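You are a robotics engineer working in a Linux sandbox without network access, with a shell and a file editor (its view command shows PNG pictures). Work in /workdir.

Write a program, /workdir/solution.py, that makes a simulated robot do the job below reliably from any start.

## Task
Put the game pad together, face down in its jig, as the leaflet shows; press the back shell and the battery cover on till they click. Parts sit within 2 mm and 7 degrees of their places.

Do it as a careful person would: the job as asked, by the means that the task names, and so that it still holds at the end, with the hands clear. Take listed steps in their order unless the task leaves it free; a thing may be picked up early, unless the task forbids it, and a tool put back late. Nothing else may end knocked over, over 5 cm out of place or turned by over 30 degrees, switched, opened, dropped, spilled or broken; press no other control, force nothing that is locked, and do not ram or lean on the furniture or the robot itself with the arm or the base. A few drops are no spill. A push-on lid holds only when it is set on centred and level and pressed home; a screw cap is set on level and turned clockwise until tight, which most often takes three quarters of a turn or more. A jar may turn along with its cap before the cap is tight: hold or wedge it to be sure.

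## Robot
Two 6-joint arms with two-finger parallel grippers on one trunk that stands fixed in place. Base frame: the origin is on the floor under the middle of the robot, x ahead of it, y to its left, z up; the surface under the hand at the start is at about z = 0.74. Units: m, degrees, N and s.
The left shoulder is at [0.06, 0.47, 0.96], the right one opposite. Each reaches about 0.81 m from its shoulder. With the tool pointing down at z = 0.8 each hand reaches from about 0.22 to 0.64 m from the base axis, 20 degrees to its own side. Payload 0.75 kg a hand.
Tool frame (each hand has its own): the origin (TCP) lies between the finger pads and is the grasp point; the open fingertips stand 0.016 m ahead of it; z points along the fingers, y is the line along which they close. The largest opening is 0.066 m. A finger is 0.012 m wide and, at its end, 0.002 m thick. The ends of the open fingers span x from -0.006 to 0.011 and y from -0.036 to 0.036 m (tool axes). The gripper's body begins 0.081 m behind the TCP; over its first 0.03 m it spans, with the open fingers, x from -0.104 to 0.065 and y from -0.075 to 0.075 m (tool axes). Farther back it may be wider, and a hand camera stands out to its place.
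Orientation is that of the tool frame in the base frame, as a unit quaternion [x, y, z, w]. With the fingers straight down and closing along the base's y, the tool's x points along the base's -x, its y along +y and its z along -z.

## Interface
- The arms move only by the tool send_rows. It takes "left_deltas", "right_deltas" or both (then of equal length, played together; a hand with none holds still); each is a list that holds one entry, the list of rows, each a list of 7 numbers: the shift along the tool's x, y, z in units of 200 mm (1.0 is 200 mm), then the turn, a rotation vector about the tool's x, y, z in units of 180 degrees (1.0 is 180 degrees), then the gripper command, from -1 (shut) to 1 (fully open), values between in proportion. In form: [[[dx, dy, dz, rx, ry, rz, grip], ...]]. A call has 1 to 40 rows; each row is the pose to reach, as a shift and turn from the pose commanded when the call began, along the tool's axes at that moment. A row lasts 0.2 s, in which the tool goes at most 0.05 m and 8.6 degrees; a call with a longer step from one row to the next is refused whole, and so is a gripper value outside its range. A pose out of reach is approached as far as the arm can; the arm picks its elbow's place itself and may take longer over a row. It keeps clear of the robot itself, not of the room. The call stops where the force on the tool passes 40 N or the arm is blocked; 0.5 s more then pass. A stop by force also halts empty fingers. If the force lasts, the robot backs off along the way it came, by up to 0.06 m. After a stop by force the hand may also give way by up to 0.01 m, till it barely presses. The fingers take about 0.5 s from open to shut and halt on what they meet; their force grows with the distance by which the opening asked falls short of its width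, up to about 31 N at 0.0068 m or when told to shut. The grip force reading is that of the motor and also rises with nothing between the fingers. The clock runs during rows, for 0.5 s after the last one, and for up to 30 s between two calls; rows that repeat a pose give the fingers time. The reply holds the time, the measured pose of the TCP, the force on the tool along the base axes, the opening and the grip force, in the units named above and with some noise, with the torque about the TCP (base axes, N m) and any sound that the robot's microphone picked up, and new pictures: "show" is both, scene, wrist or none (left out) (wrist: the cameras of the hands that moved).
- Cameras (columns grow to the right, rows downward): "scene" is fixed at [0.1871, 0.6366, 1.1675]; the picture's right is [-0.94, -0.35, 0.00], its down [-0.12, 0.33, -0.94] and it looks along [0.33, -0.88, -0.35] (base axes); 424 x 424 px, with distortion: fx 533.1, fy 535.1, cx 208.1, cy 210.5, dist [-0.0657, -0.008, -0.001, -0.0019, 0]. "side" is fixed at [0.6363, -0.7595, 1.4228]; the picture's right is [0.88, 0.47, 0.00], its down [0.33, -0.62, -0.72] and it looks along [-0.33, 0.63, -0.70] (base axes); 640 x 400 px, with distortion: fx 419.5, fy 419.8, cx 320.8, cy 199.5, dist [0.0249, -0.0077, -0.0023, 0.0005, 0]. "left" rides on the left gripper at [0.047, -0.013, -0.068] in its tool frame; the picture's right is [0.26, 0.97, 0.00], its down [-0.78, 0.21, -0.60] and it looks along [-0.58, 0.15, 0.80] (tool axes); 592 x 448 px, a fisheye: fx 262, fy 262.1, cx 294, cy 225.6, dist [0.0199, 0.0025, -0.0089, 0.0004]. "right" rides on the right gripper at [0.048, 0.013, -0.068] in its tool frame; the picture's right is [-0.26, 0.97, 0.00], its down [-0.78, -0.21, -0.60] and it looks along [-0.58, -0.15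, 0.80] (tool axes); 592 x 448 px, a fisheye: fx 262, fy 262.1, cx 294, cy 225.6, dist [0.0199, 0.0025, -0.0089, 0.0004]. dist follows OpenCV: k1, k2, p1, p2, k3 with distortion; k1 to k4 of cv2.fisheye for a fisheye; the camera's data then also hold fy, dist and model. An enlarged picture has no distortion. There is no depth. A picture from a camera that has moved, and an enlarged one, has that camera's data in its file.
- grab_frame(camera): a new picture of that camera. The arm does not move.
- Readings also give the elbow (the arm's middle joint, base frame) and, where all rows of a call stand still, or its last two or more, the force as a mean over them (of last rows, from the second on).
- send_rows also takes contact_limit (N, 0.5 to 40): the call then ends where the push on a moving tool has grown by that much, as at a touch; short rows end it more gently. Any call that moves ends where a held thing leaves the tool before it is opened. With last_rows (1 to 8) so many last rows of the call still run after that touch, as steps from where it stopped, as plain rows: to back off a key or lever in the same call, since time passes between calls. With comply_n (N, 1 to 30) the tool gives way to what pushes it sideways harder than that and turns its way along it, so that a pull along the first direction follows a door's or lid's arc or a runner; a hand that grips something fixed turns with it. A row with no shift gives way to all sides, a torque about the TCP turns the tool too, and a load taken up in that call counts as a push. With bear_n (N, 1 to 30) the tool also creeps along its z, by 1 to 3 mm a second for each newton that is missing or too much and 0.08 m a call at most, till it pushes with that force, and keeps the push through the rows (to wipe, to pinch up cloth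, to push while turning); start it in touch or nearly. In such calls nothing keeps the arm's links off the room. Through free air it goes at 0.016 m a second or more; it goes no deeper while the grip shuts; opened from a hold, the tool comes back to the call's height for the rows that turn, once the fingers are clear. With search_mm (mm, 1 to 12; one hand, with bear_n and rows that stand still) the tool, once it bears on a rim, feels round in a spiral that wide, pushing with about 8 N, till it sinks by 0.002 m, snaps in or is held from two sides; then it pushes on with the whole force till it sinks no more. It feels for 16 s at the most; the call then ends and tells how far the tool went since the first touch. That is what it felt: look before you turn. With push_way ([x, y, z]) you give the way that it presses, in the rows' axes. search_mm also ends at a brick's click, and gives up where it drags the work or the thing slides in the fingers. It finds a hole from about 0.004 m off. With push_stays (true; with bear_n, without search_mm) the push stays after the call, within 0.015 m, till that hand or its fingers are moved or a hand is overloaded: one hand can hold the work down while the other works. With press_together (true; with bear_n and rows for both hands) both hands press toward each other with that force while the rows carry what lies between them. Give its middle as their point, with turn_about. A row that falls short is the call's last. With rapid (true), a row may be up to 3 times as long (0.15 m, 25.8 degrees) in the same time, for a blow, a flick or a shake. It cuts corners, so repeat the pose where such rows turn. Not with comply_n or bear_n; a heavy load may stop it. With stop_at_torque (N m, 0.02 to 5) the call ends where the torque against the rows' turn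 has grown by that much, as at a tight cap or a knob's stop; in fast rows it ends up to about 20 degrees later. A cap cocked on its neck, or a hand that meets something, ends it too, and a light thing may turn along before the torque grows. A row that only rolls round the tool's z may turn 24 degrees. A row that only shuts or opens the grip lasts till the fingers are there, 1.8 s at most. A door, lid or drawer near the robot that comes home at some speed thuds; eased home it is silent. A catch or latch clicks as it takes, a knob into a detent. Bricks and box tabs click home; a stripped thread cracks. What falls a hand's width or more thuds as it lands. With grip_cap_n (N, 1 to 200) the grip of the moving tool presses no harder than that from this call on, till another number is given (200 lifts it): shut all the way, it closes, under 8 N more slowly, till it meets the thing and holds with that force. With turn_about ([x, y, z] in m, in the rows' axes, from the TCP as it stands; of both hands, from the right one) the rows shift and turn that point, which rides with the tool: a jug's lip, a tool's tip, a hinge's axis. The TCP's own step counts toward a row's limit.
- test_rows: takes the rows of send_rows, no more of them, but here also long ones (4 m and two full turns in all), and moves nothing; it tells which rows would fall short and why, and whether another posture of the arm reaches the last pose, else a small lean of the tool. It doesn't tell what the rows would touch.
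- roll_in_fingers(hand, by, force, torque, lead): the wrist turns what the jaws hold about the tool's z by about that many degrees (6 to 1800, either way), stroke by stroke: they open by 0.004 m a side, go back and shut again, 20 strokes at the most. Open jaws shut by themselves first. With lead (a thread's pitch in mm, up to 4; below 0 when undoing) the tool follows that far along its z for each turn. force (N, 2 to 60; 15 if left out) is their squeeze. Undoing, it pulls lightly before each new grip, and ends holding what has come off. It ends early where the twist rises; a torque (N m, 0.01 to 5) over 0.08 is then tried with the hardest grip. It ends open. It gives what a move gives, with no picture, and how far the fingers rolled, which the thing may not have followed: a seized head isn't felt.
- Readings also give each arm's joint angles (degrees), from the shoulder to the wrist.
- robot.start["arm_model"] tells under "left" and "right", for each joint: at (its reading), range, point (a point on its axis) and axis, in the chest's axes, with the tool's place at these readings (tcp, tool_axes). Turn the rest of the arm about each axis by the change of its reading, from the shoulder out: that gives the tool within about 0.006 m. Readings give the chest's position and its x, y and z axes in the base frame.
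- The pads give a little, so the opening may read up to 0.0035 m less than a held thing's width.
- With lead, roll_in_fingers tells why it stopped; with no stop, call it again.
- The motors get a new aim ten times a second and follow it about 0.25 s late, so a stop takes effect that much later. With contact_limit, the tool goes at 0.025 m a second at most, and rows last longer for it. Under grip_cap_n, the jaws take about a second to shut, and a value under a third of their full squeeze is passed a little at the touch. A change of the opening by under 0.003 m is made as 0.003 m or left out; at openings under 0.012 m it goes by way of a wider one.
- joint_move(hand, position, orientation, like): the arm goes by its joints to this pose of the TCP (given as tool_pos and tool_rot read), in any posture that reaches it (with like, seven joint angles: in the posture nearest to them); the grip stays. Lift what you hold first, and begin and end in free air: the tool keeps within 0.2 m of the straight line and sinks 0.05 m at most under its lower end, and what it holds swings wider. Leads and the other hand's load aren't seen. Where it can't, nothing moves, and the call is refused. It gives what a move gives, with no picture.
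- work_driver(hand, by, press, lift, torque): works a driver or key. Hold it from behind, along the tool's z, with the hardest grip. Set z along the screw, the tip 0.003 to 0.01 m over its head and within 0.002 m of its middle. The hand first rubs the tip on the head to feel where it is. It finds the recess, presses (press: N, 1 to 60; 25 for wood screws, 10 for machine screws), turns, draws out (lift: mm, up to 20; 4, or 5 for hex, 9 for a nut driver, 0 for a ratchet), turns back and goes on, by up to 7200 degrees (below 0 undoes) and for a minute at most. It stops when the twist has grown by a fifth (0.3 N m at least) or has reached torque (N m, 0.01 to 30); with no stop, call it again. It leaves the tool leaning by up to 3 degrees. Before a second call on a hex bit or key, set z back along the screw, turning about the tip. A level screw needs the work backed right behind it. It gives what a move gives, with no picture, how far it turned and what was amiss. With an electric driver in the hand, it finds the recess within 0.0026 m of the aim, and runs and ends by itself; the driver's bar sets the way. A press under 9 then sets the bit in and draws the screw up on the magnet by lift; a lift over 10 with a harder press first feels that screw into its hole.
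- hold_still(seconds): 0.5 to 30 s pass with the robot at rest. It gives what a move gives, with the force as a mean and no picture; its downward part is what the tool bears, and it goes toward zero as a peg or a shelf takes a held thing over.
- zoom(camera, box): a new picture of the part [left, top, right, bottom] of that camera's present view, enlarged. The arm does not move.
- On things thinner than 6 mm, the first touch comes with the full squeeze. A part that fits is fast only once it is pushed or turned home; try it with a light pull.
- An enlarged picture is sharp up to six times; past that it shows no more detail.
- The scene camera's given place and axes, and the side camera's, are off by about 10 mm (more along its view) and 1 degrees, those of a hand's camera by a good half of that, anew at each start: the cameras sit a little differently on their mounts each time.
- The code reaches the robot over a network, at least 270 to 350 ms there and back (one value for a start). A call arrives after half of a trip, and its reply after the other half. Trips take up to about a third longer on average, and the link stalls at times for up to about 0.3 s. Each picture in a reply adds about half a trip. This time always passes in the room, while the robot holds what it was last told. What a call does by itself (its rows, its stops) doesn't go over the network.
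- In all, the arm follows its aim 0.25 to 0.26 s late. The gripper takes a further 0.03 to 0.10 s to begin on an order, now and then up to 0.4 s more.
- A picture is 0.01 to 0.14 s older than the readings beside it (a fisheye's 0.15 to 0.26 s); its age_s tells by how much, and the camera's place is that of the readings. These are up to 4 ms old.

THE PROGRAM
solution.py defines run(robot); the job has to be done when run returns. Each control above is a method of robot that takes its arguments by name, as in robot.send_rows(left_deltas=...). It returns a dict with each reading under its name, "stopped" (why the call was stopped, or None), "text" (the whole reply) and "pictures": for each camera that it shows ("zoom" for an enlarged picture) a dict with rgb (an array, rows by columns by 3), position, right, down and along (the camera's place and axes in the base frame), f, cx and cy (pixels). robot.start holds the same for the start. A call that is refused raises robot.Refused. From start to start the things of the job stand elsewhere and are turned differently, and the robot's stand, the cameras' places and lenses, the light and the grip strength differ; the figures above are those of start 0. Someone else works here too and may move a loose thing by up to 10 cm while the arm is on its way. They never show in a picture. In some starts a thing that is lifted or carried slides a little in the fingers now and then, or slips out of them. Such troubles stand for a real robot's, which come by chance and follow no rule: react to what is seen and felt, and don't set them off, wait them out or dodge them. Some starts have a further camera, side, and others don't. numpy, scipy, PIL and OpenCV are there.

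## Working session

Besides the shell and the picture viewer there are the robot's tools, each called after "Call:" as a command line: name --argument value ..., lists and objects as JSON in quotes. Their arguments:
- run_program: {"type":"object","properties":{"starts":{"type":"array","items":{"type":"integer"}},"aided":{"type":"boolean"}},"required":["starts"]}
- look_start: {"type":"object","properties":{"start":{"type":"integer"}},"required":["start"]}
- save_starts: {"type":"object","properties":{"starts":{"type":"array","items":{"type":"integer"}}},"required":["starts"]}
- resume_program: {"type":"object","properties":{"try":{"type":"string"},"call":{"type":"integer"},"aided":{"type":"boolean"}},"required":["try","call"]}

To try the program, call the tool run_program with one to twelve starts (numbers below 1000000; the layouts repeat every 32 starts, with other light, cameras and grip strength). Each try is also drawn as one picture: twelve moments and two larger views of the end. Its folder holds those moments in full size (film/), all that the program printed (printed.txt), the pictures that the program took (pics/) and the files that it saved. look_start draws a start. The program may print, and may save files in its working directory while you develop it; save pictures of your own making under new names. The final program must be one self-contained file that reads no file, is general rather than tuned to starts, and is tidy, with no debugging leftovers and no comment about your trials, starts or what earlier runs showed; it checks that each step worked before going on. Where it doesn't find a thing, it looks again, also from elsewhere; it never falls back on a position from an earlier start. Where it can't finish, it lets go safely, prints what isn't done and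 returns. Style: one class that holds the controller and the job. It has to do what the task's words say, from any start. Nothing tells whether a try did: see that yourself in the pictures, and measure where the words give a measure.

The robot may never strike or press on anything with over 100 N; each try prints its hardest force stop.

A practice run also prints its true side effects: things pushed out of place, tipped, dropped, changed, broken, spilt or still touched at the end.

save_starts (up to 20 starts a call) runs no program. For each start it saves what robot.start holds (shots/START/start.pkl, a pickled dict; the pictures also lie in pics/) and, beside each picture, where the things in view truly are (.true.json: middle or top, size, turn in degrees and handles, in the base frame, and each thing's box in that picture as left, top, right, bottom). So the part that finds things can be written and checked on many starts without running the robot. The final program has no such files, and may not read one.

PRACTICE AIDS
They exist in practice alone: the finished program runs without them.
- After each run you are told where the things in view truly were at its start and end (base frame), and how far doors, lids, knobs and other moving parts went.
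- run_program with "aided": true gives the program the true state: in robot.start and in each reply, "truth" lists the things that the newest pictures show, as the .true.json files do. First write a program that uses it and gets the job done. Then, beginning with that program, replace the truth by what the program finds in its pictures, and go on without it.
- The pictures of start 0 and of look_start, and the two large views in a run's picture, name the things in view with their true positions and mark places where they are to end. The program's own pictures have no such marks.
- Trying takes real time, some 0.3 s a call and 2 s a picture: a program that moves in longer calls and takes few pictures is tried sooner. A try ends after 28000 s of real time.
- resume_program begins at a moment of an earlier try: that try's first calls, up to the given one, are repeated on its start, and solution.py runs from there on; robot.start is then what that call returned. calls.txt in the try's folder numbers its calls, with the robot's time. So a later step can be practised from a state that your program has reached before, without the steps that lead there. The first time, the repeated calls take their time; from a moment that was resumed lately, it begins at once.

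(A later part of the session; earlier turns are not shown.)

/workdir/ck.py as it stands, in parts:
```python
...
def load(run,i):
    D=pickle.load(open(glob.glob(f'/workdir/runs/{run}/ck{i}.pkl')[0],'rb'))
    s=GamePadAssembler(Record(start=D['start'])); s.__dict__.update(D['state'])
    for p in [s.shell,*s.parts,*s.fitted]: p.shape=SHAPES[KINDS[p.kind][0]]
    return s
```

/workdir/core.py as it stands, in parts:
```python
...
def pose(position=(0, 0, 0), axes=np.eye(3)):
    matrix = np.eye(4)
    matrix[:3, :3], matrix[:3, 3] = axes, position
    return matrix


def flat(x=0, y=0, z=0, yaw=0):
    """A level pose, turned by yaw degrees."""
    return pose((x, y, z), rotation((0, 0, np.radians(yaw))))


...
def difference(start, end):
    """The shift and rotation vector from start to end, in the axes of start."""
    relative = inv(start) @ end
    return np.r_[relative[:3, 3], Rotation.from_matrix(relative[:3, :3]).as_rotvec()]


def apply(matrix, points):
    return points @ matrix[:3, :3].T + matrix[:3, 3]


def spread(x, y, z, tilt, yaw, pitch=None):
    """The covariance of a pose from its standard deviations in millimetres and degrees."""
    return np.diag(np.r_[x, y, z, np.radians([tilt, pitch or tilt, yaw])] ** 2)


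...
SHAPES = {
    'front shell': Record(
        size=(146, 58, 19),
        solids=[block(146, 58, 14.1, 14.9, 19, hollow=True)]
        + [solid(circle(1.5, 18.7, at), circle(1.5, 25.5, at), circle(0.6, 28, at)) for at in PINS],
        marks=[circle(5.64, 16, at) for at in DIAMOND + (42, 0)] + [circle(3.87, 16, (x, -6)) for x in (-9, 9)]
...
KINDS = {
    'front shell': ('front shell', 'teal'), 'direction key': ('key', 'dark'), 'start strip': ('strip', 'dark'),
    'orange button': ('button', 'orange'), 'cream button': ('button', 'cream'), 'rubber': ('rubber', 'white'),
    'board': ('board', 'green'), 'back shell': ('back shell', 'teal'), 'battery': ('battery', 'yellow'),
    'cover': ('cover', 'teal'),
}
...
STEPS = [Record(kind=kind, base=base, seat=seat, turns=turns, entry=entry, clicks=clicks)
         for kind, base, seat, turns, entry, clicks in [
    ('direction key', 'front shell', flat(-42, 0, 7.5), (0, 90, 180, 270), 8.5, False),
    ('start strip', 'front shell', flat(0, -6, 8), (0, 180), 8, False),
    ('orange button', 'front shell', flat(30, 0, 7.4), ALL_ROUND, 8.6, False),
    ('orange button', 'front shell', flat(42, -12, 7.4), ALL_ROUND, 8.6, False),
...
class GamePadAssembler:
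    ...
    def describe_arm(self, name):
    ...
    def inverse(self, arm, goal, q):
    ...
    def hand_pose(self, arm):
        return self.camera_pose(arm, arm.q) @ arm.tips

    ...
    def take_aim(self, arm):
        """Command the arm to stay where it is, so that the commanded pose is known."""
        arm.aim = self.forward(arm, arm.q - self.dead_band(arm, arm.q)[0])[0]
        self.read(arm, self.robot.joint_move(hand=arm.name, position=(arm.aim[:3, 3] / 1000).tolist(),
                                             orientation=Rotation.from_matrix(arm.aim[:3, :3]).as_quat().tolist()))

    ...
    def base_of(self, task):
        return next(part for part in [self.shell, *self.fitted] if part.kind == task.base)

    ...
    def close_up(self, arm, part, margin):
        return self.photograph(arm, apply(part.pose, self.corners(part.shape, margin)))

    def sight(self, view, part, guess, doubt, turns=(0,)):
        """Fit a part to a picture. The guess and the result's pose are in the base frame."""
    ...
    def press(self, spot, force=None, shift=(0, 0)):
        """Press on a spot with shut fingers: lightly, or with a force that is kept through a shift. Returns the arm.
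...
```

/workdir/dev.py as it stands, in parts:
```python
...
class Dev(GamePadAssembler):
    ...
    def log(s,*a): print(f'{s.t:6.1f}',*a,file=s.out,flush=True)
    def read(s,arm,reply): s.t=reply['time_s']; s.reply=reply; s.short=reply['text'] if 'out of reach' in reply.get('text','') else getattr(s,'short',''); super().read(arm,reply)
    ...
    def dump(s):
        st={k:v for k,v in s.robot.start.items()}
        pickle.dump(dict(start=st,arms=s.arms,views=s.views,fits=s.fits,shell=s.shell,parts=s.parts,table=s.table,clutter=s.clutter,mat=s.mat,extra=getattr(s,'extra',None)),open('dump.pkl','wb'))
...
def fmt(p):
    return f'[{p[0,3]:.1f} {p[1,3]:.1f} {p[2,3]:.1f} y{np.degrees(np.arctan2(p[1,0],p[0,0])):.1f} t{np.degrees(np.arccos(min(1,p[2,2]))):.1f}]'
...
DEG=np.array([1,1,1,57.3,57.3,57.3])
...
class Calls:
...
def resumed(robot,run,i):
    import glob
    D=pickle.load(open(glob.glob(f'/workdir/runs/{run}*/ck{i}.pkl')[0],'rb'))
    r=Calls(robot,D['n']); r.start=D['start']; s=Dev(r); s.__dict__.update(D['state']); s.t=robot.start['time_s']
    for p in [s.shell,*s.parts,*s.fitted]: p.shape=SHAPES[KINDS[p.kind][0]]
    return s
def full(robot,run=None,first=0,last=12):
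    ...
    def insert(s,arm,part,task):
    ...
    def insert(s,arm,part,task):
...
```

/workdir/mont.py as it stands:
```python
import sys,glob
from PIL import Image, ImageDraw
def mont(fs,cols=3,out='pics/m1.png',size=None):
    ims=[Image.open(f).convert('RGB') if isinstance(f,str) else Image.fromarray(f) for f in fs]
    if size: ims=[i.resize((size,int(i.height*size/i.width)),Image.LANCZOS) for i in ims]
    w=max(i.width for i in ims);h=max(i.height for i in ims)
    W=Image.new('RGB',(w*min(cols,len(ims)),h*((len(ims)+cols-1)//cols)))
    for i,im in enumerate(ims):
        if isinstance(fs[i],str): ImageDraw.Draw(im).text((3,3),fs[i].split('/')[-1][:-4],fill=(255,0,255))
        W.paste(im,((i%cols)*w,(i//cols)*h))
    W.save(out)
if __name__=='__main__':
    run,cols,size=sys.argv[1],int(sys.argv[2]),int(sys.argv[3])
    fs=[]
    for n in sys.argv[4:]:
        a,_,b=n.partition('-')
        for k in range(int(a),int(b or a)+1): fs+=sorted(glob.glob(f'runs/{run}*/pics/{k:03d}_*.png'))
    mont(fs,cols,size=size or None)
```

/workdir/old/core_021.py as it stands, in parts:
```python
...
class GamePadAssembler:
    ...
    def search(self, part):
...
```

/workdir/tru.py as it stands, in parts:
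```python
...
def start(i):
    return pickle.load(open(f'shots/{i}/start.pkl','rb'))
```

View /workdir/pics/m1.png

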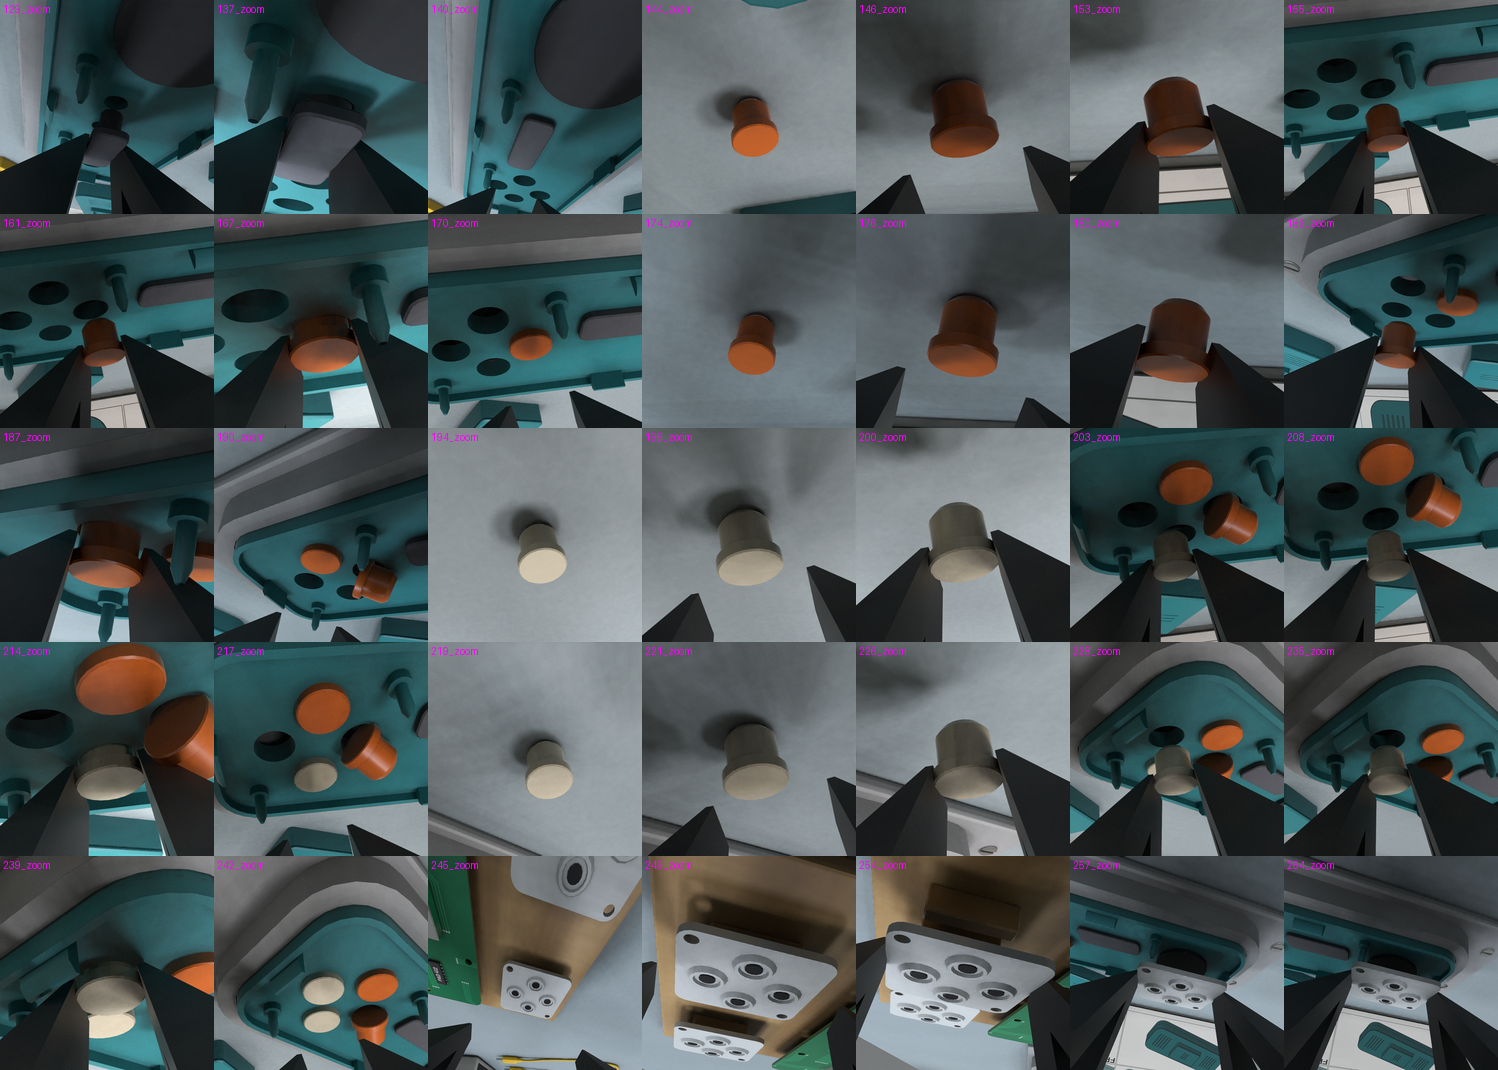

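```bash
cd /workdir && cat sm.sh lc.sh t16.py ck.py; python - <<'E'
import glob,re
import numpy as np
rows={}
for f in sorted(glob.glob('runs/06[0-4]_*/log.txt')):
    step=None; n=0
    for l in open(f):
        m=re.search(r'===== (\d+)',l)
        if m: step=int(m.group(1)); n=0
        if ' PROBE' in l and ('stir' in l): n+=1
        if ' INSERT ' in l:
            rows.setdefault(step,[]).append(n if 'True' in l else -1); n=0
for k in sorted(rows):
    v=np.array(rows[k]); print(k,len(v),'fail',(v<0).sum(),'stirs hist',np.bincount(v[v>=0]))
E
```

```text
for r in runs/$1*; do echo -n "#### $r $(tail -1 $r/printed.txt | cut -c1-100)"; sed -n '/=====/,$p' $r/log.txt | grep -v "stops so far: ., the hardest at .. N'.$" | grep -E "=====|False|TEXT|PRESS|SEARCH_POSE|spare|none|None|SEATING|PROBE" | awk '/=====/{printf " |%s ",substr($4,1,4);r=0;next} /PROBE.*stir/{printf "s";next} /PROBE/{printf "p";next} /heard: snap/{printf "*";next} /PRESS/{printf ($4=="None"?"t":"P");next} /spare/{if(!r)printf "R";r=1;next} /SEATING True/{printf ".";next} {printf " <%s>",substr($0,1,70)}' | tr -s ' '; echo; done
# lc.sh RUN STEP : recovery log of one step
sed -n "/===== $2 /,/===== $(($2+1)) /p" runs/$1/log.txt | grep -E "TEXT|PLAN|EXAMINE|SEARCH|UNKNOWN|PICK_UP|INSERT|LAY_DOWN|PRESS|SLIDE|SEATING|HELD False" | grep -v "stops so far" | sed -E 's/(orange|cream) b(utton)?//g; s/direction key|directio|start strip|start st|back shell|cover|rubber//g; s/ off \[[^]]*\]//; s/chg \[[^]]*\]//; s/SEARCH_POSE/SP/; s/UNKNOWN_PARTS/UP/; s/EXAMINE/EX/; s/False/F/; s/True/T/; s/([0-9][0-9]|t[0-9]|y-?[0-9]|\[-?[0-9]| -?[1-9])\.[0-9]+/\1/g' | awk '{t=$1;$1=""} {printf "%s;",substr($0,1,95)}' | tr -s ' ' | sed -E 's/( UP;)+/ UP;/g' | cut -c1-${3:-1100}; echo
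from dev import *
from mont import mont
import glob
def rest(run):
    D=pickle.load(open(f'/workdir/runs/{run}/dump.pkl','rb'))
    s=GamePadAssembler(Record(start=D['start'])); s.arms=D['arms']; s.shell=D['shell']; s.parts=D['parts']; s.table=D['table']; s.clutter=D['clutter']; s.mat=D.get('mat')
    for v in D['views']: v.arm=s.arms[v.arm=='right']
    return s,Record(**D)
if __name__=='__main__':
    cases=[]
    for r in sorted(glob.glob('runs/034*')):
        r=os.path.basename(r); s,D=rest(r); best={}
        for i,f in enumerate(D.fits):
            if f.name in('button','strip','key') and (f.n not in best or f.r.support>best[f.n][1].r.support) and f.r.tone>0.4: best[f.n]=(i,f)
        for n,(i,f) in best.items():
            L=lean(f.r.pose)
            if L>25 and f.r.match>0.6:
                cases.append((r,i,f,D.views[n],L))

    pickle.dump(cases,open('toppled.pkl','wb'))
    print(len(cases), Counter((c[0][4:],c[2].name,int(round(c[4],-1))) for c in cases))
from dev import *
import glob
def load(run,i):
    D=pickle.load(open(glob.glob(f'/workdir/runs/{run}/ck{i}.pkl')[0],'rb'))
    s=GamePadAssembler(Record(start=D['start'])); s.__dict__.update(D['state'])
    for p in [s.shell,*s.parts,*s.fitted]: p.shape=SHAPES[KINDS[p.kind][0]]
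    return sTraceback (most recent call last):
  File "<stdin>", line 12, in <module>
TypeError: '<' not supported between instances of 'int' and 'NoneType'
```

```bash
cd /workdir && python - <<'E'
import glob,re
import numpy as np
rows={}
for f in sorted(glob.glob('runs/0[56][0-9]_*/log.txt')):
    step=-1; n=0
    for l in open(f):
        m=re.search(r'===== (\d+)',l)
        if m: step=int(m.group(1)); n=0
        if ' PROBE' in l and ('stir' in l): n+=1
        if ' INSERT ' in l:
            rows.setdefault(step,[]).append(n if 'True' in l else -1); n=0
for k in sorted(rows):
    v=np.array(rows[k]); print(k,len(v),'fail',(v<0).sum(),'stirs hist',np.bincount(v[v>=0]))
E
for r in 064_start480 064_start482 064_start484 064_start485; do echo "## $r"; sed -n '/===== 10 /,$p' runs/$r/log.txt | grep -E "=====|PROBE|HELD|SEATING|back shell m|PRESS|BEAR" | cut -c1-150; done
```

```text
-1 1 fail 0 stirs hist [1]
0 70 fail 1 stirs hist [40 27  2]
1 70 fail 2 stirs hist [36 31  1]
2 68 fail 0 stirs hist [38 26  3  1]
3 67 fail 0 stirs hist [22 42  3]
4 67 fail 0 stirs hist [16 46  5]
5 68 fail 1 stirs hist [10 47 10]
6 67 fail 6 stirs hist [42 18  0  0  0  0  0  1]
7 51 fail 1 stirs hist [40 10]
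8 54 fail 2 stirs hist [39 11  0  1  1]
9 61 fail 13 stirs hist [43  5]
10 48 fail 1 stirs hist [10 23 13  1]
11 48 fail 1 stirs hist [11 36]
## 064_start480
 726.2 ===== 10 battery call 302
 745.5 HELD True 24.1 chg [-0.09  0.01  0.26  0.17 -0.16  0.46] [265.3 -111.1 16.1 y113.1 t0.2]
 753.6 HELD True 24.1 chg [ 0.12 -0.04 -0.26 -0.02 -0.1  -0.01] [0.1 -1.8 42.1 y-179.8 t0.4]
 753.6 fit194 v97 back shell m0.87 t0.27 d [0.12 0.18 0.03] [-0.06  0.08  0.19]
 760.5 PROBE 4 [1.41 0.35 4.31] [ 0.04 -0.22  0.21] 
 762.4 HELD True 24.1 chg [-0.   -0.01  0.02 -0.05 -0.13 -0.04] [1.4 -0.2 42.5 y-180.0 t0.1]
 762.4 fit196 v98 back shell m0.97 t0.36 d [-0.06  0.29  0.14] [0.02 0.13 0.14]
 774.5 PROBE 4 [-0.46 -0.07 -0.4 ] [-0.45 -0.12  0.01] stir2.5 [1.83 0.45]
 774.5 HELD True 24.1 chg [-0.27  0.03  0.03  0.55  0.93 -0.01] [-0.1 -0.7 33.7 y-179.9 t1.0]
 779.6 fit198 v100 back shell m0.97 t0.30 d [0.19 0.3  0.34] [-0.04  0.03  0.22]
 779.6 SEATING True [-0.16  0.51  0.69 -0.12  0.52 -0.03]
 779.6 ===== 11 cover call 324
 797.0 HELD True 49.9 chg [ 0.03 -0.07 -0.07  0.08 -0.08  0.13] [126.5 -126.9 15.8 y30.0 t0.5]
 803.0 HELD True 49.9 chg [ 0.03  0.04  0.04 -0.13  0.36 -0.06] [1.3 -0.5 43.5 y0.2 t0.5]
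 803.0 fit206 v104 back shell m0.96 t1.00 d [0.2  0.12 0.01] [ 0.04 -0.    0.11]
 808.8 PROBE 4 [0.19 0.23 2.95] [-0.3   0.38 -0.09] 
 810.7 HELD True 49.9 chg [ 0.01  0.02  0.    0.07  0.31 -0.01] [0.5 -1.3 42.4 y0.2 t0.7]
 810.7 fit208 v105 back shell m0.98 t1.00 d [0.35 0.3  0.12] [0.09 0.01 0.17]
 822.5 PROBE 4 [ 0.49  0.26 -0.  ] [ 0.12  0.53 -0.04] stir2.5 [0.25 0.3 ]
 822.5 HELD True 49.9 chg [ 0.01 -0.01 -0.42 -0.74 -0.29 -0.18] [-0.7 0.2 34.7 y0.4 t0.7]
 827.6 fit210 v107 back shell m0.99 t1.00 d [0.2  0.03 0.37] [0.17 0.01 0.16]
 827.6 SEATING True [-0.21  0.31  0.99 -0.06  0.19  0.15]
 841.2 BEAR 22 [1.6, 1.4, 26.4] [2.88, 2.15, 19.96] [ 477.22 -147.78  786.41] aim [ 5.66  4.66 19.96]
 846.2 PRESS right 22
 846.2 fit213 v108 back shell m0.99 t1.00 d [0.16 0.34 0.21] [0.21 0.06 0.19]
 846.2 SEATING True [-0.03 -0.18  0.61  0.   -0.03 -0.  ]
 846.2 ===== 12 end call 352
## 064_start482
 745.8 ===== 10 battery call 302
 779.6 HELD True 24.1 chg [ 0.19 -0.12  0.15  0.13  0.07  0.01] [-173.1 -111.0 15.2 y163.5 t0.2]
 785.2 HELD True 24.1 chg [ 0.21 -0.08 -0.25  0.18 -0.18  0.22] [0.8 1.1 42.3 y179.6 t0.1]
 785.2 fit238 v101 back shell m0.95 t0.51 d [ 0.43 -0.45  0.04] [-0.03 -0.01 -0.04]
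 795.6 PROBE 4 [ 0.07 -0.13 -0.46] [ 0.16 -0.34 -0.08] 
 795.6 HELD True 24.1 chg [-1.21  0.05  1.15  0.78  1.81  0.21] [-1.7 0.5 33.6 y179.2 t1.6]
 800.6 fit240 v103 back shell m0.90 t0.26 d [ 0.35 -0.35  0.45] [ 0.03 -0.12  0.05]
 800.6 SEATING True [-0.01  0.14  0.69 -0.38  0.8   0.03]
 800.6 ===== 11 cover call 323
 820.0 HELD True 34.0 chg [-0.19 -0.05  0.49 -0.11 -0.06  0.3 ] [274.2 110.5 15.3 y74.3 t0.1]
 830.8 HELD True 34.0 chg [ 0.18 -0.03 -0.16 -0.28  0.25 -0.17] [1.2 -0.6 43.8 y-179.6 t0.3]
 830.8 fit248 v107 back shell m0.98 t1.00 d [ 0.57 -0.58  0.1 ] [-0.01  0.08  0.03]
 838.3 PROBE 4 [1.08 1.11 3.22] [ 0.21 -0.59 -0.16] 
 840.2 HELD True 34.0 chg [-0.4   0.05  1.18  0.18 -0.93  0.15] [0.0 0.6 40.6 y179.8 t0.6]
 840.2 fit251 v108 back shell m1.00 t1.00 d [ 0.43 -0.42 -0.18] [-0.02  0.14  0.09]
 852.2 PROBE 4 [-0.25  0.35 -0.44] [-0.13 -0.69  0.15] stir2.5 [1.4  1.44]
 852.2 HELD True 34.0 chg [ 0.22 -0.   -1.29  0.01  0.59  0.13] [-0.0 0.2 34.7 y179.9 t0.2]
 857.0 fit253 v110 back shell m1.00 t1.00 d [ 0.16 -0.09  0.6 ] [-0.02  0.04  0.09]
 857.0 SEATING True [-0.46  0.17  1.83 -0.2   0.21 -0.27]
 868.6 BEAR 22 [-2.0, -0.7, 26.7] [1.95, 2.98, 18.38] [477.81 -42.65 788.31] aim [ 5.45  4.33 22.73]
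 873.3 PRESS right 22
 873.3 fit256 v111 back shell m0.94 t1.00 d [-0.11 -0.42  0.29] [ 0.   -0.04  0.13]
 873.3 SEATING True [-0.05  0.3   1.1  -0.    0.3  -0.21]
 873.3 ===== 12 end call 352
## 064_start484
 806.1 ===== 10 battery call 304
 824.9 HELD True 24.1 chg [ 0.42 -0.05  0.41 -0.12  0.18 -0.01] [-55.8 -92.0 15.4 y133.9 t0.3]
 830.9 HELD True 24.1 chg [ 0.19  0.   -0.32 -0.25  0.01  0.12] [1.6 -0.7 44.3 y179.9 t0.3]
 830.9 fit259 v99 back shell m0.96 t0.53 d [-0.89 -0.76  0.2 ] [-0.01  0.2   0.05]
 836.4 PROBE 4 [0.41 1.38 2.81] [-0.26 -0.67  0.1 ] 
 838.2 HELD True 24.1 chg [-0.   -0.03  0.02 -0.03  0.01  0.06] [1.5 -0.1 43.0 y179.9 t0.0]
 838.2 fit261 v100 back shell m0.98 t0.49 d [-0.31 -0.36 -0.24] [0.01 0.1  0.05]
 850.1 PROBE 4 [-0.32 -0.59 -0.71] [-0.28  0.2   0.11] stir2.5 [0.54 1.79]
 850.1 HELD True 24.1 chg [-0.42  0.15 -0.26  0.18  0.54 -0.03] [0.1 -0.8 33.5 y-180.0 t0.6]
 855.4 fit263 v102 back shell m0.93 t0.29 d [-0.42  0.11  0.22] [-0.08  0.12  0.  ]
 855.4 SEATING True [-0.7   0.21  0.47  0.04 -1.15  0.33]
 855.4 ===== 11 cover call 326
 880.4 HELD True 50.0 chg [-0.23  0.02 -0.07 -0.05  0.36 -0.03] [-37.1 93.4 15.8 y137.5 t0.4]
 886.2 HELD True 50.0 chg [ 0.1   0.01 -0.03 -0.04 -0.03 -0.01] [-3.0 -88.7 7.2 y164.2 t0.4]
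 916.8 HELD True 33.9 chg [1.28 0.01 0.1  0.06 0.23 0.27] [-2.9 -88.3 15.4 y163.9 t0.1]
 921.2 HELD True 33.9 chg [-0.   -0.04  0.12 -0.14  0.02 -0.09] [-0.2 -1.5 43.5 y-179.8 t0.2]
 921.2 fit276 v110 back shell m1.00 t1.00 d [-0.68 -0.76 -0.26] [-0.03  0.08  0.09]
 927.1 PROBE 4 [0.76 1.02 3.09] [0.04 0.03 0.23] 
 929.0 HELD True 33.9 chg [-0.06  0.03 -0.41 -0.3  -0.25  0.06] [-0.0 -1.0 41.6 y-179.6 t0.3]
 929.0 fit278 v111 back shell m1.00 t1.00 d [-0.59 -0.35 -0.09] [0.   0.08 0.04]
 940.6 PROBE 4 [-0.22 -0.81 -0.25] [-0.38  0.1   0.47] stir2.5 [0.99 1.33]
 940.6 HELD True 33.9 chg [-0.3  -0.02 -0.17  0.38  0.4  -0.17] [0.1 -0.5 34.2 y179.8 t0.4]
 945.7 fit281 v113 back shell m1.00 t1.00 d [-0.39 -0.5  -0.01] [-0.02  0.12  0.06]
 945.7 SEATING True [-0.41 -0.06  1.77  0.02  0.32 -0.22]
 957.6 BEAR 22 [-2.1, -1.9, 25.7] [1.38, 1.19, 17.68] [479.01 -38.38 786.58] aim [ 4.74  3.87 24.32]
 962.5 PRESS right 22
 962.5 fit284 v114 back shell m0.98 t1.00 d [-0.24 -0.01 -0.05] [-0.16  0.06  0.14]
 962.5 SEATING True [ 0.08  0.15  0.36  0.28  0.48 -0.09]
 962.5 ===== 12 end call 368
## 064_start485
 707.3 ===== 10 battery call 291
 723.8 HELD True 40.2 chg [ 0.77  0.02  0.    0.19 -0.05  0.1 ] [-98.3 -123.5 13.5 y98.0 t0.7]
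 733.4 HELD True 40.2 chg [ 0.1   0.02 -0.09  0.02  0.28  0.03] [-0.7 -1.3 43.0 y-0.1 t0.6]
 733.4 fit169 v97 back shell m0.97 t0.94 d [ 0.2  -0.2  -0.13] [0.15 0.04 0.08]
 739.9 PROBE 4 [0.74 1.33 3.45] [-0.24 -0.19  0.05] 
 741.7 HELD True 40.2 chg [ 0.01 -0.02  0.01 -0.01  0.06 -0.01] [-0.3 0.1 42.5 y0.0 t0.4]
 741.7 fit171 v98 back shell m0.98 t0.90 d [-0.13 -0.15 -0.17] [0.19 0.06 0.12]
 755.0 PROBE 4 [ 0.53 -0.52  2.84] [ 0.38  0.13 -0.14] stir2.5 [0.96 1.72]
 756.9 HELD True 40.2 chg [-0.04 -0.01 -0.2   0.47 -0.46 -0.1 ] [0.7 -0.8 42.0 y-0.0 t0.6]
 756.9 fit173 v99 back shell m0.97 t0.95 d [ 0.27 -0.03  0.02] [0.12 0.04 0.07]
 768.5 PROBE 4 [ 0.14 -0.47 -0.45] [ 0.59 -0.29 -0.15] stir4 [1.33 1.36]
 768.5 HELD True 40.2 chg [-0.77  0.02  0.28  1.    5.01  0.72] [0.2 0.6 33.8 y-0.8 t5.0]
 773.5 fit175 v101 back shell m0.97 t0.58 d [-0.05 -0.12 -0.09] [0.14 0.04 0.14]
 773.5 SEATING True [ 0.37  0.17  0.42 -4.92 -0.63 -0.38]
 773.5 ===== 11 cover call 317
 790.2 HELD True 34.0 chg [-0.5  -0.01 -0.2   0.21 -0.16  0.3 ] [178.1 2.9 15.0 y85.3 t0.1]
 799.2 HELD True 34.0 chg [ 0.03  0.07 -0.29 -0.77 -0.21 -0.04] [1.2 -1.4 42.8 y-179.8 t0.8]
 799.2 fit183 v105 back shell m1.00 t1.00 d [ 1.02  0.31 -0.31] [ 0.01  0.05 -0.02]
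 807.8 PROBE 4 [1.14 0.55 3.25] [-0.34 -0.61  0.11] 
 809.6 HELD True 34.0 chg [-0.01  0.01 -0.01 -0.07  0.13  0.06] [0.5 -0.9 41.7 y-179.9 t0.5]
 809.6 fit185 v106 back shell m0.98 t1.00 d [ 0.22  0.47 -0.26] [ 0.04 -0.18  0.08]
 821.2 PROBE 4 [-0.23 -0.12  0.47] [-0.44  0.68  0.16] stir2.5 [1.48 0.71]
 823.0 HELD True 34.0 chg [-0.02 -0.07  0.18  0.8   0.15 -0.11] [-0.5 0.1 34.0 y-180.0 t0.6]
 828.3 fit187 v108 back shell m1.00 t1.00 d [ 0.46  0.17 -0.17] [ 0.01 -0.06  0.06]
 828.3 SEATING True [-0.54 -0.33  1.78 -0.02  0.24  0.08]
 840.0 BEAR 22 [-0.5, 0.0, 25.1] [3.57, 2.55, 19.17] [478.6  -94.17 785.15] aim [ 4.68  4.58 21.9 ]
 844.8 PRESS right 22
 844.8 fit190 v109 back shell m0.99 t1.00 d [ 0.21 -0.09  0.11] [ 0.2  -0.02  0.15]
 844.8 SEATING True [-0.06  0.18  0.45  0.31 -0.12  0.04]
 844.8 ===== 12 end call 348
```

```bash
cd /workdir && cat > solution.py <<'E'
import sys
sys.path.insert(0,'/workdir')
from dev import *
def run(robot):
    full(robot,last=0)
E
```

```text
(no output)
```

Call:
run_program --starts '[27,30]'

```text
start 27: the program ran to its end; ended at 157 s after 59 calls; force stops 0; side effects: none; picture: runs/066_start27/film.png
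truly, at the start (base frame, m): orange pad button middle [0.62, 0.107, 0.746], turned 65.0 degrees; cream pad button middle [0.446, 0.021, 0.746], turned -4.0 degrees; cream pad button middle [0.369, -0.144, 0.746], turned -55.0 degrees; orange pad button middle [0.605, -0.115, 0.746], turned 97.0 degrees; direction key middle [0.426, -0.063, 0.746], turned 175.0 degrees; start key strip middle [0.355, 0.126, 0.745], turned 67.0 degrees; contact rubber middle [0.464, 0.276, 0.756], turned -113.0 degrees; contact rubber middle [0.435, 0.205, 0.756], turned -113.0 degrees; pad circuit board middle [0.505, 0.217, 0.758], turned -113.0 degrees; battery pack middle [0.458, -0.157, 0.744], turned 41.0 degrees; back shell middle [0.577, -0.219, 0.749], turned -75.0 degrees; battery cover middle [0.622, -0.045, 0.746], turned 153.0 degrees; ribbed rest middle [0.478, 0.229, 0.747], turned -113.0 degrees; front shell middle [0.525, 0.0, 0.759], turned -90.0 degrees; polish bottle middle [0.35, -0.382, 0.776], turned -95.0 degrees; alcohol bottle middle [0.425, -0.382, 0.783], turned -80.0 degrees
truly, at the end (base frame, m): orange pad button middle [0.62, 0.107, 0.746], turned 65.0 degrees; cream pad button middle [0.446, 0.021, 0.746], turned -4.0 degrees; cream pad button middle [0.369, -0.144, 0.746], turned -55.0 degrees; orange pad button middle [0.605, -0.115, 0.746], turned 97.0 degrees; direction key middle [0.426, -0.063, 0.746], turned 175.0 degrees; start key strip middle [0.355, 0.126, 0.745], turned 67.0 degrees; contact rubber middle [0.464, 0.276, 0.756], turned -113.0 degrees; contact rubber middle [0.435, 0.205, 0.756], turned -113.0 degrees; pad circuit board middle [0.505, 0.217, 0.758], turned -113.0 degrees; battery pack middle [0.458, -0.157, 0.744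], turned 41.0 degrees; back shell middle [0.577, -0.219, 0.749], turned -75.0 degrees; battery cover middle [0.622, -0.045, 0.746], turned 153.0 degrees; polish bottle middle [0.35, -0.382, 0.776], turned -95.0 degrees; alcohol bottle middle [0.425, -0.382, 0.783], turned -80.0 degrees; swab tube middle [0.505, -0.381, 0.783], turned -85.0 degrees; yellow lead middle [0.422, 0.481, 0.743]
done 137.3

start 30: the program ran to its end; ended at 154 s after 59 calls; force stops 0; side effects: none; picture: runs/066_start30/film.png
truly, at the start (base frame, m): orange pad button middle [0.539, -0.005, 0.746], turned -174.0 degrees; cream pad button middle [0.565, 0.089, 0.746], turned 163.0 degrees; cream pad button middle [0.413, -0.018, 0.746], turned 121.0 degrees; orange pad button middle [0.283, -0.191, 0.746], turned -140.0 degrees; direction key middle [0.358, 0.272, 0.746], turned -11.0 degrees; start key strip middle [0.366, 0.322, 0.745], turned -31.0 degrees; contact rubber middle [0.473, 0.315, 0.756], turned -88.0 degrees; contact rubber middle [0.475, 0.239, 0.756], turned -88.0 degrees; pad circuit board middle [0.535, 0.279, 0.758], turned -88.0 degrees; battery pack middle [0.448, -0.142, 0.744], turned 1.0 degrees; back shell middle [0.334, 0.106, 0.749], turned -2.0 degrees; battery cover middle [0.356, 0.022, 0.746], turned 30.0 degrees; alcohol bottle middle [0.375, -0.282, 0.783], turned -80.0 degrees; swab tube middle [0.455, -0.281, 0.783], turned -85.0 degrees; polish bottle middle [0.3, -0.282, 0.776], turned -95.0 degrees; contact spray can middle [0.535, -0.28, 0.792], turned -105.0 degrees
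truly, at the end (base frame, m): orange pad button middle [0.539, -0.005, 0.746], turned -174.0 degrees; cream pad button middle [0.565, 0.089, 0.746], turned 163.0 degrees; cream pad button middle [0.413, -0.018, 0.746], turned 121.0 degrees; orange pad button middle [0.283, -0.191, 0.746], turned -140.0 degrees; direction key middle [0.358, 0.272, 0.746], turned -11.0 degrees; start key strip middle [0.366, 0.322, 0.745], turned -31.0 degrees; contact rubber middle [0.473, 0.315, 0.756], turned -88.0 degrees; contact rubber middle [0.475, 0.239, 0.756], turned -88.0 degrees; pad circuit board middle [0.535, 0.279, 0.758], turned -88.0 degrees; battery pack middle [0.448, -0.142, 0.744], turned 1.0 degrees; back shell middle [0.334, 0.106, 0.749], turned -2.0 degrees; battery cover middle [0.356, 0.022, 0.746], turned 30.0 degrees; polish bottle middle [0.3, -0.282, 0.776], turned -95.0 degrees; alcohol bottle middle [0.375, -0.282, 0.783], turned -80.0 degrees; swab tube middle [0.455, -0.281, 0.783], turned -85.0 degrees; contact spray can middle [0.535, -0.28, 0.792], turned -105.0 degrees
done 134.5
```

```bash
cd /workdir && cat runs/065_start30/pics/382_zoom.json; echo; cat > t70.py <<'E'
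from ck import *
import json
from PIL import Image
def raw_view(s,run,name):
    L=json.load(open(f'runs/{run}/pics/{name}.json')); L['rgb']=np.array(Image.open(f'runs/{run}/pics/{name}.png').convert('RGB'))
    cam=pose(np.multiply(L['position'],1000),Rotation.from_matrix(np.transpose([L['right'],L['down'],L['along']])).as_matrix())
    out=[]
    for arm in s.arms:
        a0=s.describe_arm(arm.name)
        for seed in ([0,60,60,0,50,0],[40*arm.side,60,40,0,60,40*arm.side]):
          try:
            q=s.inverse(arm,cam@inv(a0.mount),arm.q.copy())
            out.append(Record(arm=arm,q=q,opening=40,lens=L,rgb=L['rgb'].astype(np.float32))); break
          except Unreachable: pass
    return out
if __name__=='__main__':
    s=load('066_start30',0); print(fmt(s.shell.pose))
    back=Record(kind='back shell',shape=SHAPES['back shell'],colour='teal',pose=s.shell.pose@flat(z=19))
    s.parts=[]; s.fitted=[back]
    for n in ['344','373','382','389','394','402','413','419','429','435','444','455','461','467','474']:
        best=None
        for v in raw_view(s,'065_start30',n+'_zoom'):
            for roll in (0,4,-4):
                r=s.sight(v,back,back.pose@step((0,0,abs(roll)/2,np.radians(roll),0,0)),spread(1.5,1.5,2,2.5,1,pitch=1))
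                if best is None or r.support>best[0].support: best=(r,v.arm.name,roll)
        r=best[0]; print(n,best[1:],f'{r.match:.2f} {r.support:.0f}',difference(back.pose,r.pose)*DEG)
E
python t70.py
```

```text
{"position": [0.4157, 0.0903, 0.8609], "right": [-0.3092, 0.9466, -0.0909], "down": [0.6007, 0.2685, 0.753], "along": [0.7372, 0.1782, -0.6517], "f": 459.4, "cx": 283.6, "cy": 368.7, "age_s": 0.22}
[478.0 103.2 741.0 y-89.7 t0.0]
344 ('left', -4) 0.89 597 [ 0.79  0.08 -0.62 -0.38  0.13 -0.07]
373 ('left', 0) 0.87 441 [ 0.34  0.44 -0.3  -0.05 -0.01 -0.06]
382 ('left', 0) 0.90 486 [ 0.35  0.55 -0.14  0.1   0.02 -0.06]
389 ('left', 0) 0.90 488 [ 0.52  0.54 -0.22  0.04 -0.01 -0.07]
394 ('left', 4) 0.85 397 [ 0.26 -0.12  2.34  3.1  -0.32 -0.25]
402 ('left', 4) 0.79 344 [-0.37 -0.19  3.08 -0.29 -1.09  0.55]
413 ('left', 0) 0.77 382 [ 1.1   0.48 -0.29  0.46 -0.08  0.3 ]
419 ('left', -4) 0.72 289 [ 0.85  0.05  1.   -2.9  -0.84  0.24]
429 ('left', 0) 0.80 423 [ 0.11  0.84  0.15 -0.25 -0.49  0.4 ]
435 ('left', 0) 0.78 390 [ 0.08  0.71  0.65 -1.57 -0.28  0.14]
444 ('left', 0) 0.77 387 [ 0.43  0.87  1.45 -0.19 -1.07  0.09]
455 ('left', -4) 0.72 308 [-0.75  0.04  2.69 -4.75 -0.13 -0.46]
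461 ('left', -4) 0.71 292 [-1.36  0.06  2.74 -4.83 -0.35 -0.58]
467 ('left', -4) 0.69 253 [ 0.93  0.33  2.05 -4.4   0.08 -0.36]
474 ('left', 0) 0.70 269 [ 1.15  0.54  0.65 -2.   -0.34 -0.37]
```

```bash
cd /workdir && cat >> dev.py <<'E'

def adopt(robot,run,fitted):
    """Continue an unlogged try with the calibration of another try on the same start."""
    s=resumed(robot,run,0)
    for a in s.arms:
        s.read(a,robot.start); a.grip=66; s.take_aim(a)
    s.busy=min(s.arms,key=lambda a:abs(s.hand_pose(a)[1,3]))
    for t in STEPS[:fitted]:
        p=Record(kind=t.kind,shape=SHAPES[KINDS[t.kind][0]],colour=KINDS[t.kind][1],pose=s.base_of(t).pose@t.seat,plausible=True); s.fitted.append(p)
    return s
def truth(s,tag,names=('front shell','back shell','battery cover','direction key')):
    r=s.robot.grab_frame(camera='scene')
    print(tag,[(t['name'][:5],t['centre'],t.get('tilt'),t['foot_top_z']) for t in r['truth'] if t['name'] in names])
E
cat > solution.py <<'E'
import sys
sys.path.insert(0,'/workdir')
from dev import *
def run(robot):
    s=adopt(robot,'066_start30',12); s.parts=[]
    truth(s,'start')
    back=s.fitted[9]
    for name,spot,force in [('high light',(0,24,13.7+4.5),None),('high 15',(0,24,13.7+4.5),15)]:
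        P=apply(back.pose,np.array(spot,float)); 
        if P[0]>back.pose[0,3]: P=apply(back.pose,np.array(spot,float)*(1,-1,1))
        P=P+(0,36,0)
        print(P)
        arm=s.press(P,force); truth(s,name); s.close_up(arm,back,20)
    s.dump()
E
```

```text
(no output)
```

Call:
resume_program --try "065_start30" --call 424 --aided true

```text
start 30: the program ran to its end; ended at 1014 s after 18 calls; force stops 0; side effects: none; picture: runs/067_start30/film.png
truly, at the start (base frame, m): orange pad button middle [0.539, -0.005, 0.746], turned -174.0 degrees; cream pad button middle [0.565, 0.089, 0.746], turned 163.0 degrees; cream pad button middle [0.413, -0.018, 0.746], turned 121.0 degrees; orange pad button middle [0.283, -0.191, 0.746], turned -140.0 degrees; direction key middle [0.358, 0.272, 0.746], turned -11.0 degrees; start key strip middle [0.366, 0.322, 0.745], turned -31.0 degrees; contact rubber middle [0.473, 0.315, 0.756], turned -88.0 degrees; contact rubber middle [0.475, 0.239, 0.756], turned -88.0 degrees; pad circuit board middle [0.535, 0.279, 0.758], turned -88.0 degrees; battery pack middle [0.448, -0.142, 0.744], turned 1.0 degrees; back shell middle [0.334, 0.106, 0.749], turned -2.0 degrees; battery cover middle [0.356, 0.022, 0.746], turned 30.0 degrees; alcohol bottle middle [0.375, -0.282, 0.783], turned -80.0 degrees; swab tube middle [0.455, -0.281, 0.783], turned -85.0 degrees; polish bottle middle [0.3, -0.282, 0.776], turned -95.0 degrees; contact spray can middle [0.535, -0.28, 0.792], turned -105.0 degrees
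truly, at the end (base frame, m): orange pad button middle [0.463, 0.057, 0.757], turned 139.0 degrees; cream pad button middle [0.475, 0.045, 0.757], turned 108.0 degrees; cream pad button middle [0.487, 0.058, 0.757], turned 118.0 degrees; orange pad button middle [0.475, 0.069, 0.756], turned 154.0 degrees; direction key middle [0.475, 0.142, 0.754], turned -90.0 degrees; start key strip middle [0.469, 0.1, 0.756], turned -90.0 degrees; contact rubber middle [0.476, 0.142, 0.762], turned 180.0 degrees; contact rubber middle [0.475, 0.058, 0.765], turned -90.0 degrees; pad circuit board middle [0.476, 0.1, 0.769], turned -90.0 degrees; battery pack middle [0.476, 0.1, 0.78], turned 90.0 degrees; back shell middle [0.475, 0.1, 0.771], turned -90.0 degrees; battery cover middle [0.475, 0.1, 0.782], turned 90.0 degrees; front shell middle [0.475, 0.1, 0.762], turned -90.0 degrees; ribbed rest middle [0.505, 0.278, 0.747], turned -88.0 degrees; polish bottle middle [0.3, -0.282, 0.776], turned -95.0 degrees; alcohol bottle middle [0.375, -0.282, 0.783], turned -80.0 degrees
start [('direc', [0.475, 0.142, 0.755], 5, [0.748, 0.762]), ('back ', [0.476, 0.1, 0.771], 5, [0.759, 0.782]), ('batte', [0.477, 0.1, 0.781], 5, [0.774, 0.789])]
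[454.01 139.1  778.24]
high light [('direc', [0.475, 0.142, 0.754], 2, [0.747, 0.761]), ('back ', [0.475, 0.1, 0.77], 2, [0.759, 0.782]), ('batte', [0.476, 0.101, 0.781], 2, [0.774, 0.788]), ('front', [0.475, 0.1, 0.761], 2, [0.749, 0.773])]
[454.01 139.1  778.24]
high 15 [('direc', [0.475, 0.142, 0.754], 2, [0.747, 0.76]), ('back ', [0.475, 0.1, 0.771], 2, [0.759, 0.782]), ('batte', [0.475, 0.1, 0.782], 2, [0.775, 0.788]), ('front', [0.475, 0.1, 0.762], 2, [0.75, 0.773])]
```

```bash
cd /workdir && cat > solution.py <<'E'
import sys
sys.path.insert(0,'/workdir')
from dev import *
def run(robot):
    s=adopt(robot,'066_start30',12); s.parts=[]
    truth(s,'start')
    back=s.fitted[9]
    for name,spot,force,shift in [('slide +x',(-8,-40),6,(4,0)),('slide +y',(0,-50),6,(0,4)),('slide -x',(0,45),6,(-4,0)),('slide -y',(0,45),6,(0,-4))]:
        P=back.pose[:3,3]+(*spot,13.7+2.5*(name=='slide +x'))
        arm=s.press(P,force,shift); truth(s,name); s.close_up(arm,back,20)
    s.dump()
E
```

```text
(no output)
```

Call:
resume_program --try "065_start30" --call 424 --aided true

```text
start 30: the program ran to its end; ended at 1055 s after 39 calls; force stops 0; side effects: none; picture: runs/068_start30/film.png
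truly, at the start (base frame, m): orange pad button middle [0.539, -0.005, 0.746], turned -174.0 degrees; cream pad button middle [0.565, 0.089, 0.746], turned 163.0 degrees; cream pad button middle [0.413, -0.018, 0.746], turned 121.0 degrees; orange pad button middle [0.283, -0.191, 0.746], turned -140.0 degrees; direction key middle [0.358, 0.272, 0.746], turned -11.0 degrees; start key strip middle [0.366, 0.322, 0.745], turned -31.0 degrees; contact rubber middle [0.473, 0.315, 0.756], turned -88.0 degrees; contact rubber middle [0.475, 0.239, 0.756], turned -88.0 degrees; pad circuit board middle [0.535, 0.279, 0.758], turned -88.0 degrees; battery pack middle [0.448, -0.142, 0.744], turned 1.0 degrees; back shell middle [0.334, 0.106, 0.749], turned -2.0 degrees; battery cover middle [0.356, 0.022, 0.746], turned 30.0 degrees; alcohol bottle middle [0.375, -0.282, 0.783], turned -80.0 degrees; swab tube middle [0.455, -0.281, 0.783], turned -85.0 degrees; polish bottle middle [0.3, -0.282, 0.776], turned -95.0 degrees; contact spray can middle [0.535, -0.28, 0.792], turned -105.0 degrees
truly, at the end (base frame, m): back shell middle [0.475, 0.1, 0.768], turned -90.0 degrees; battery cover middle [0.475, 0.1, 0.779], turned 90.0 degrees; front shell middle [0.475, 0.1, 0.759], turned -90.0 degrees; ribbed rest middle [0.505, 0.278, 0.747], turned -88.0 degrees; polish bottle middle [0.3, -0.282, 0.776], turned -95.0 degrees; alcohol bottle middle [0.375, -0.282, 0.783], turned -80.0 degrees; swab tube middle [0.455, -0.281, 0.783], turned -85.0 degrees; leaflet middle [0.734, 0.1, 0.873], turned -90.0 degrees; contact spray can middle [0.535, -0.28, 0.792], turned -105.0 degrees; cleaning kit middle [0.425, -0.452, 0.753], turned -90.0 degrees; yellow plug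 middle [0.484, 0.547, 0.746], turned -90.0 degrees
start [('back ', [0.476, 0.1, 0.771], 5, [0.759, 0.782]), ('batte', [0.477, 0.1, 0.781], 5, [0.774, 0.789]), ('front', [0.475, 0.1, 0.761], 5, [0.75, 0.773])]
slide +x [('back ', [0.478, 0.104, 0.782], 11, [0.758, 0.806]), ('batte', [0.479, 0.106, 0.792], 11, [0.781, 0.804]), ('front', [0.478, 0.102, 0.773], 11, [0.749, 0.797])]
slide +y [('back ', [0.475, 0.1, 0.768], 0, [0.759, 0.777]), ('batte', [0.475, 0.1, 0.779], 0, [0.773, 0.785]), ('front', [0.475, 0.1, 0.759], 0, [0.75, 0.768])]
slide -x [('back ', [0.475, 0.1, 0.768], 0, [0.759, 0.777]), ('batte', [0.475, 0.1, 0.779], 0, [0.773, 0.785]), ('front', [0.475, 0.1, 0.759], 0, [0.75, 0.768])]
slide -y [('back ', [0.475, 0.1, 0.768], 0, [0.759, 0.777]), ('batte', [0.475, 0.1, 0.779], 0, [0.773, 0.785]), ('front', [0.475, 0.1, 0.759], 0, [0.75, 0.768])]
```

```bash
cd /workdir && ls runs/068_start30/pics | grep png | tr '\n' ' '; grep -E "mv|cr|BEAR|PRESS|TEXT|STOP" runs/068_start30/log.txt | head -24 | cut -c1-170; python -c "
from mont import mont
import glob
fs=sorted(glob.glob('runs/068_start30/pics/*zoom.png'))+sorted(glob.glob('runs/068_start30/pics/*scene.png'))[-5:-1]
mont(fs,4,size=400)"
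```

```text
481_scene.png 488_scene.png 489_zoom.png 496_scene.png 497_zoom.png 506_scene.png 507_zoom.png 516_scene.png 517_zoom.png  992.1   mv l [472.  61. 786.] err [-2.41 -0.05  0.07] [0.   0.15 0.21] F [-1.7, -0.3, -1.7] rch 524
 994.5   cr 4 [-0.12  0.18  0.71] [-0.36 -0.18 -0.15] 
 998.7 BEAR 6 [-15.2, 12.6, 7.8] None [472.44  60.64 779.37] aim [ 8.4  -4.42 18.84]
1001.5   mv l [472.  61. 792.] err [-0.24  0.65 -2.58] [-0.04  0.09  0.  ] F [11.0, -10.0, -1.7] rch 519
1003.1   mv l [472.  61. 803.] err [-2.47 -4.47  1.2 ] [ 0.33 -0.4   0.49] F [3.1, -5.6, -0.2] rch 527
1003.1 PRESS left 6
1006.5   mv l [480.  51. 783.] err [1.48 0.37 4.86] [-0.16 -0.21 -0.18] F [-11.9, 11.5, 0.5] rch 538
1009.3   cr 4 [ 0.64 -0.72  0.94] [ 0.17 -0.07 -0.23] 
1013.5 BEAR 6 [11.0, -12.4, 9.4] None [480.63  50.93 775.48] aim [ 4.42 -0.3  20.09]
1016.4   mv l [480.  51. 788.] err [-0.49  0.14 -1.11] [0.06 0.06 0.07] F [4.2, -5.5, 0.1] rch 532
1018.0   mv l [480.  51. 800.] err [-1.15  0.97 -2.91] [ 0.12  0.08 -0.11] F [-8.6, 7.9, -3.1] rch 538
1018.0 PRESS left 6
1022.0   mv l [479. 147. 782.] err [ 1.21  1.11 -1.37] [0.19 0.15 0.04] F [2.3, -1.5, -1.9] rch 512
1024.0   cr 4 [-0.02  0.71 -2.24] [ 0.65  0.4  -0.04] 
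1025.8   cr 4 [-1.    0.53 -2.45] [ 0.81  0.41 -0.15] 
1027.6   cr 4 [ 0.04  0.77 -0.69] [ 0.6   0.22 -0.04] 
1031.9 BEAR 6 [15.8, -9.3, 7.9] None [479.89 147.29 774.35] aim [ 0.61 -4.08 17.82]
1034.8   mv l [480. 147. 786.] err [ 1.51 -0.04  0.46] [-0.24 -0.17  0.1 ] F [8.1, -4.9, -0.1] rch 506
1036.4   mv l [479. 147. 799.] err [-0.39  0.72 -0.67] [0.05 0.16 0.19] F [-4.3, 4.0, -1.7] rch 513
1036.4 PRESS left 6
1039.3   mv l [479. 147. 782.] err [-0.54 -1.25  3.11] [ 0.01 -0.16  0.25] F [-1.3, 1.0, 1.2] rch 511
1041.9   cr 4 [-0.85  0.61 -2.09] [-0.18  0.45  0.06] 
1043.7   cr 4 [ 0.1   0.34 -1.6 ] [-0.34  0.21  0.19] 
1045.5   cr 4 [-0.91  0.79 -0.79] [-0.27  0.49 -0.05] 
```

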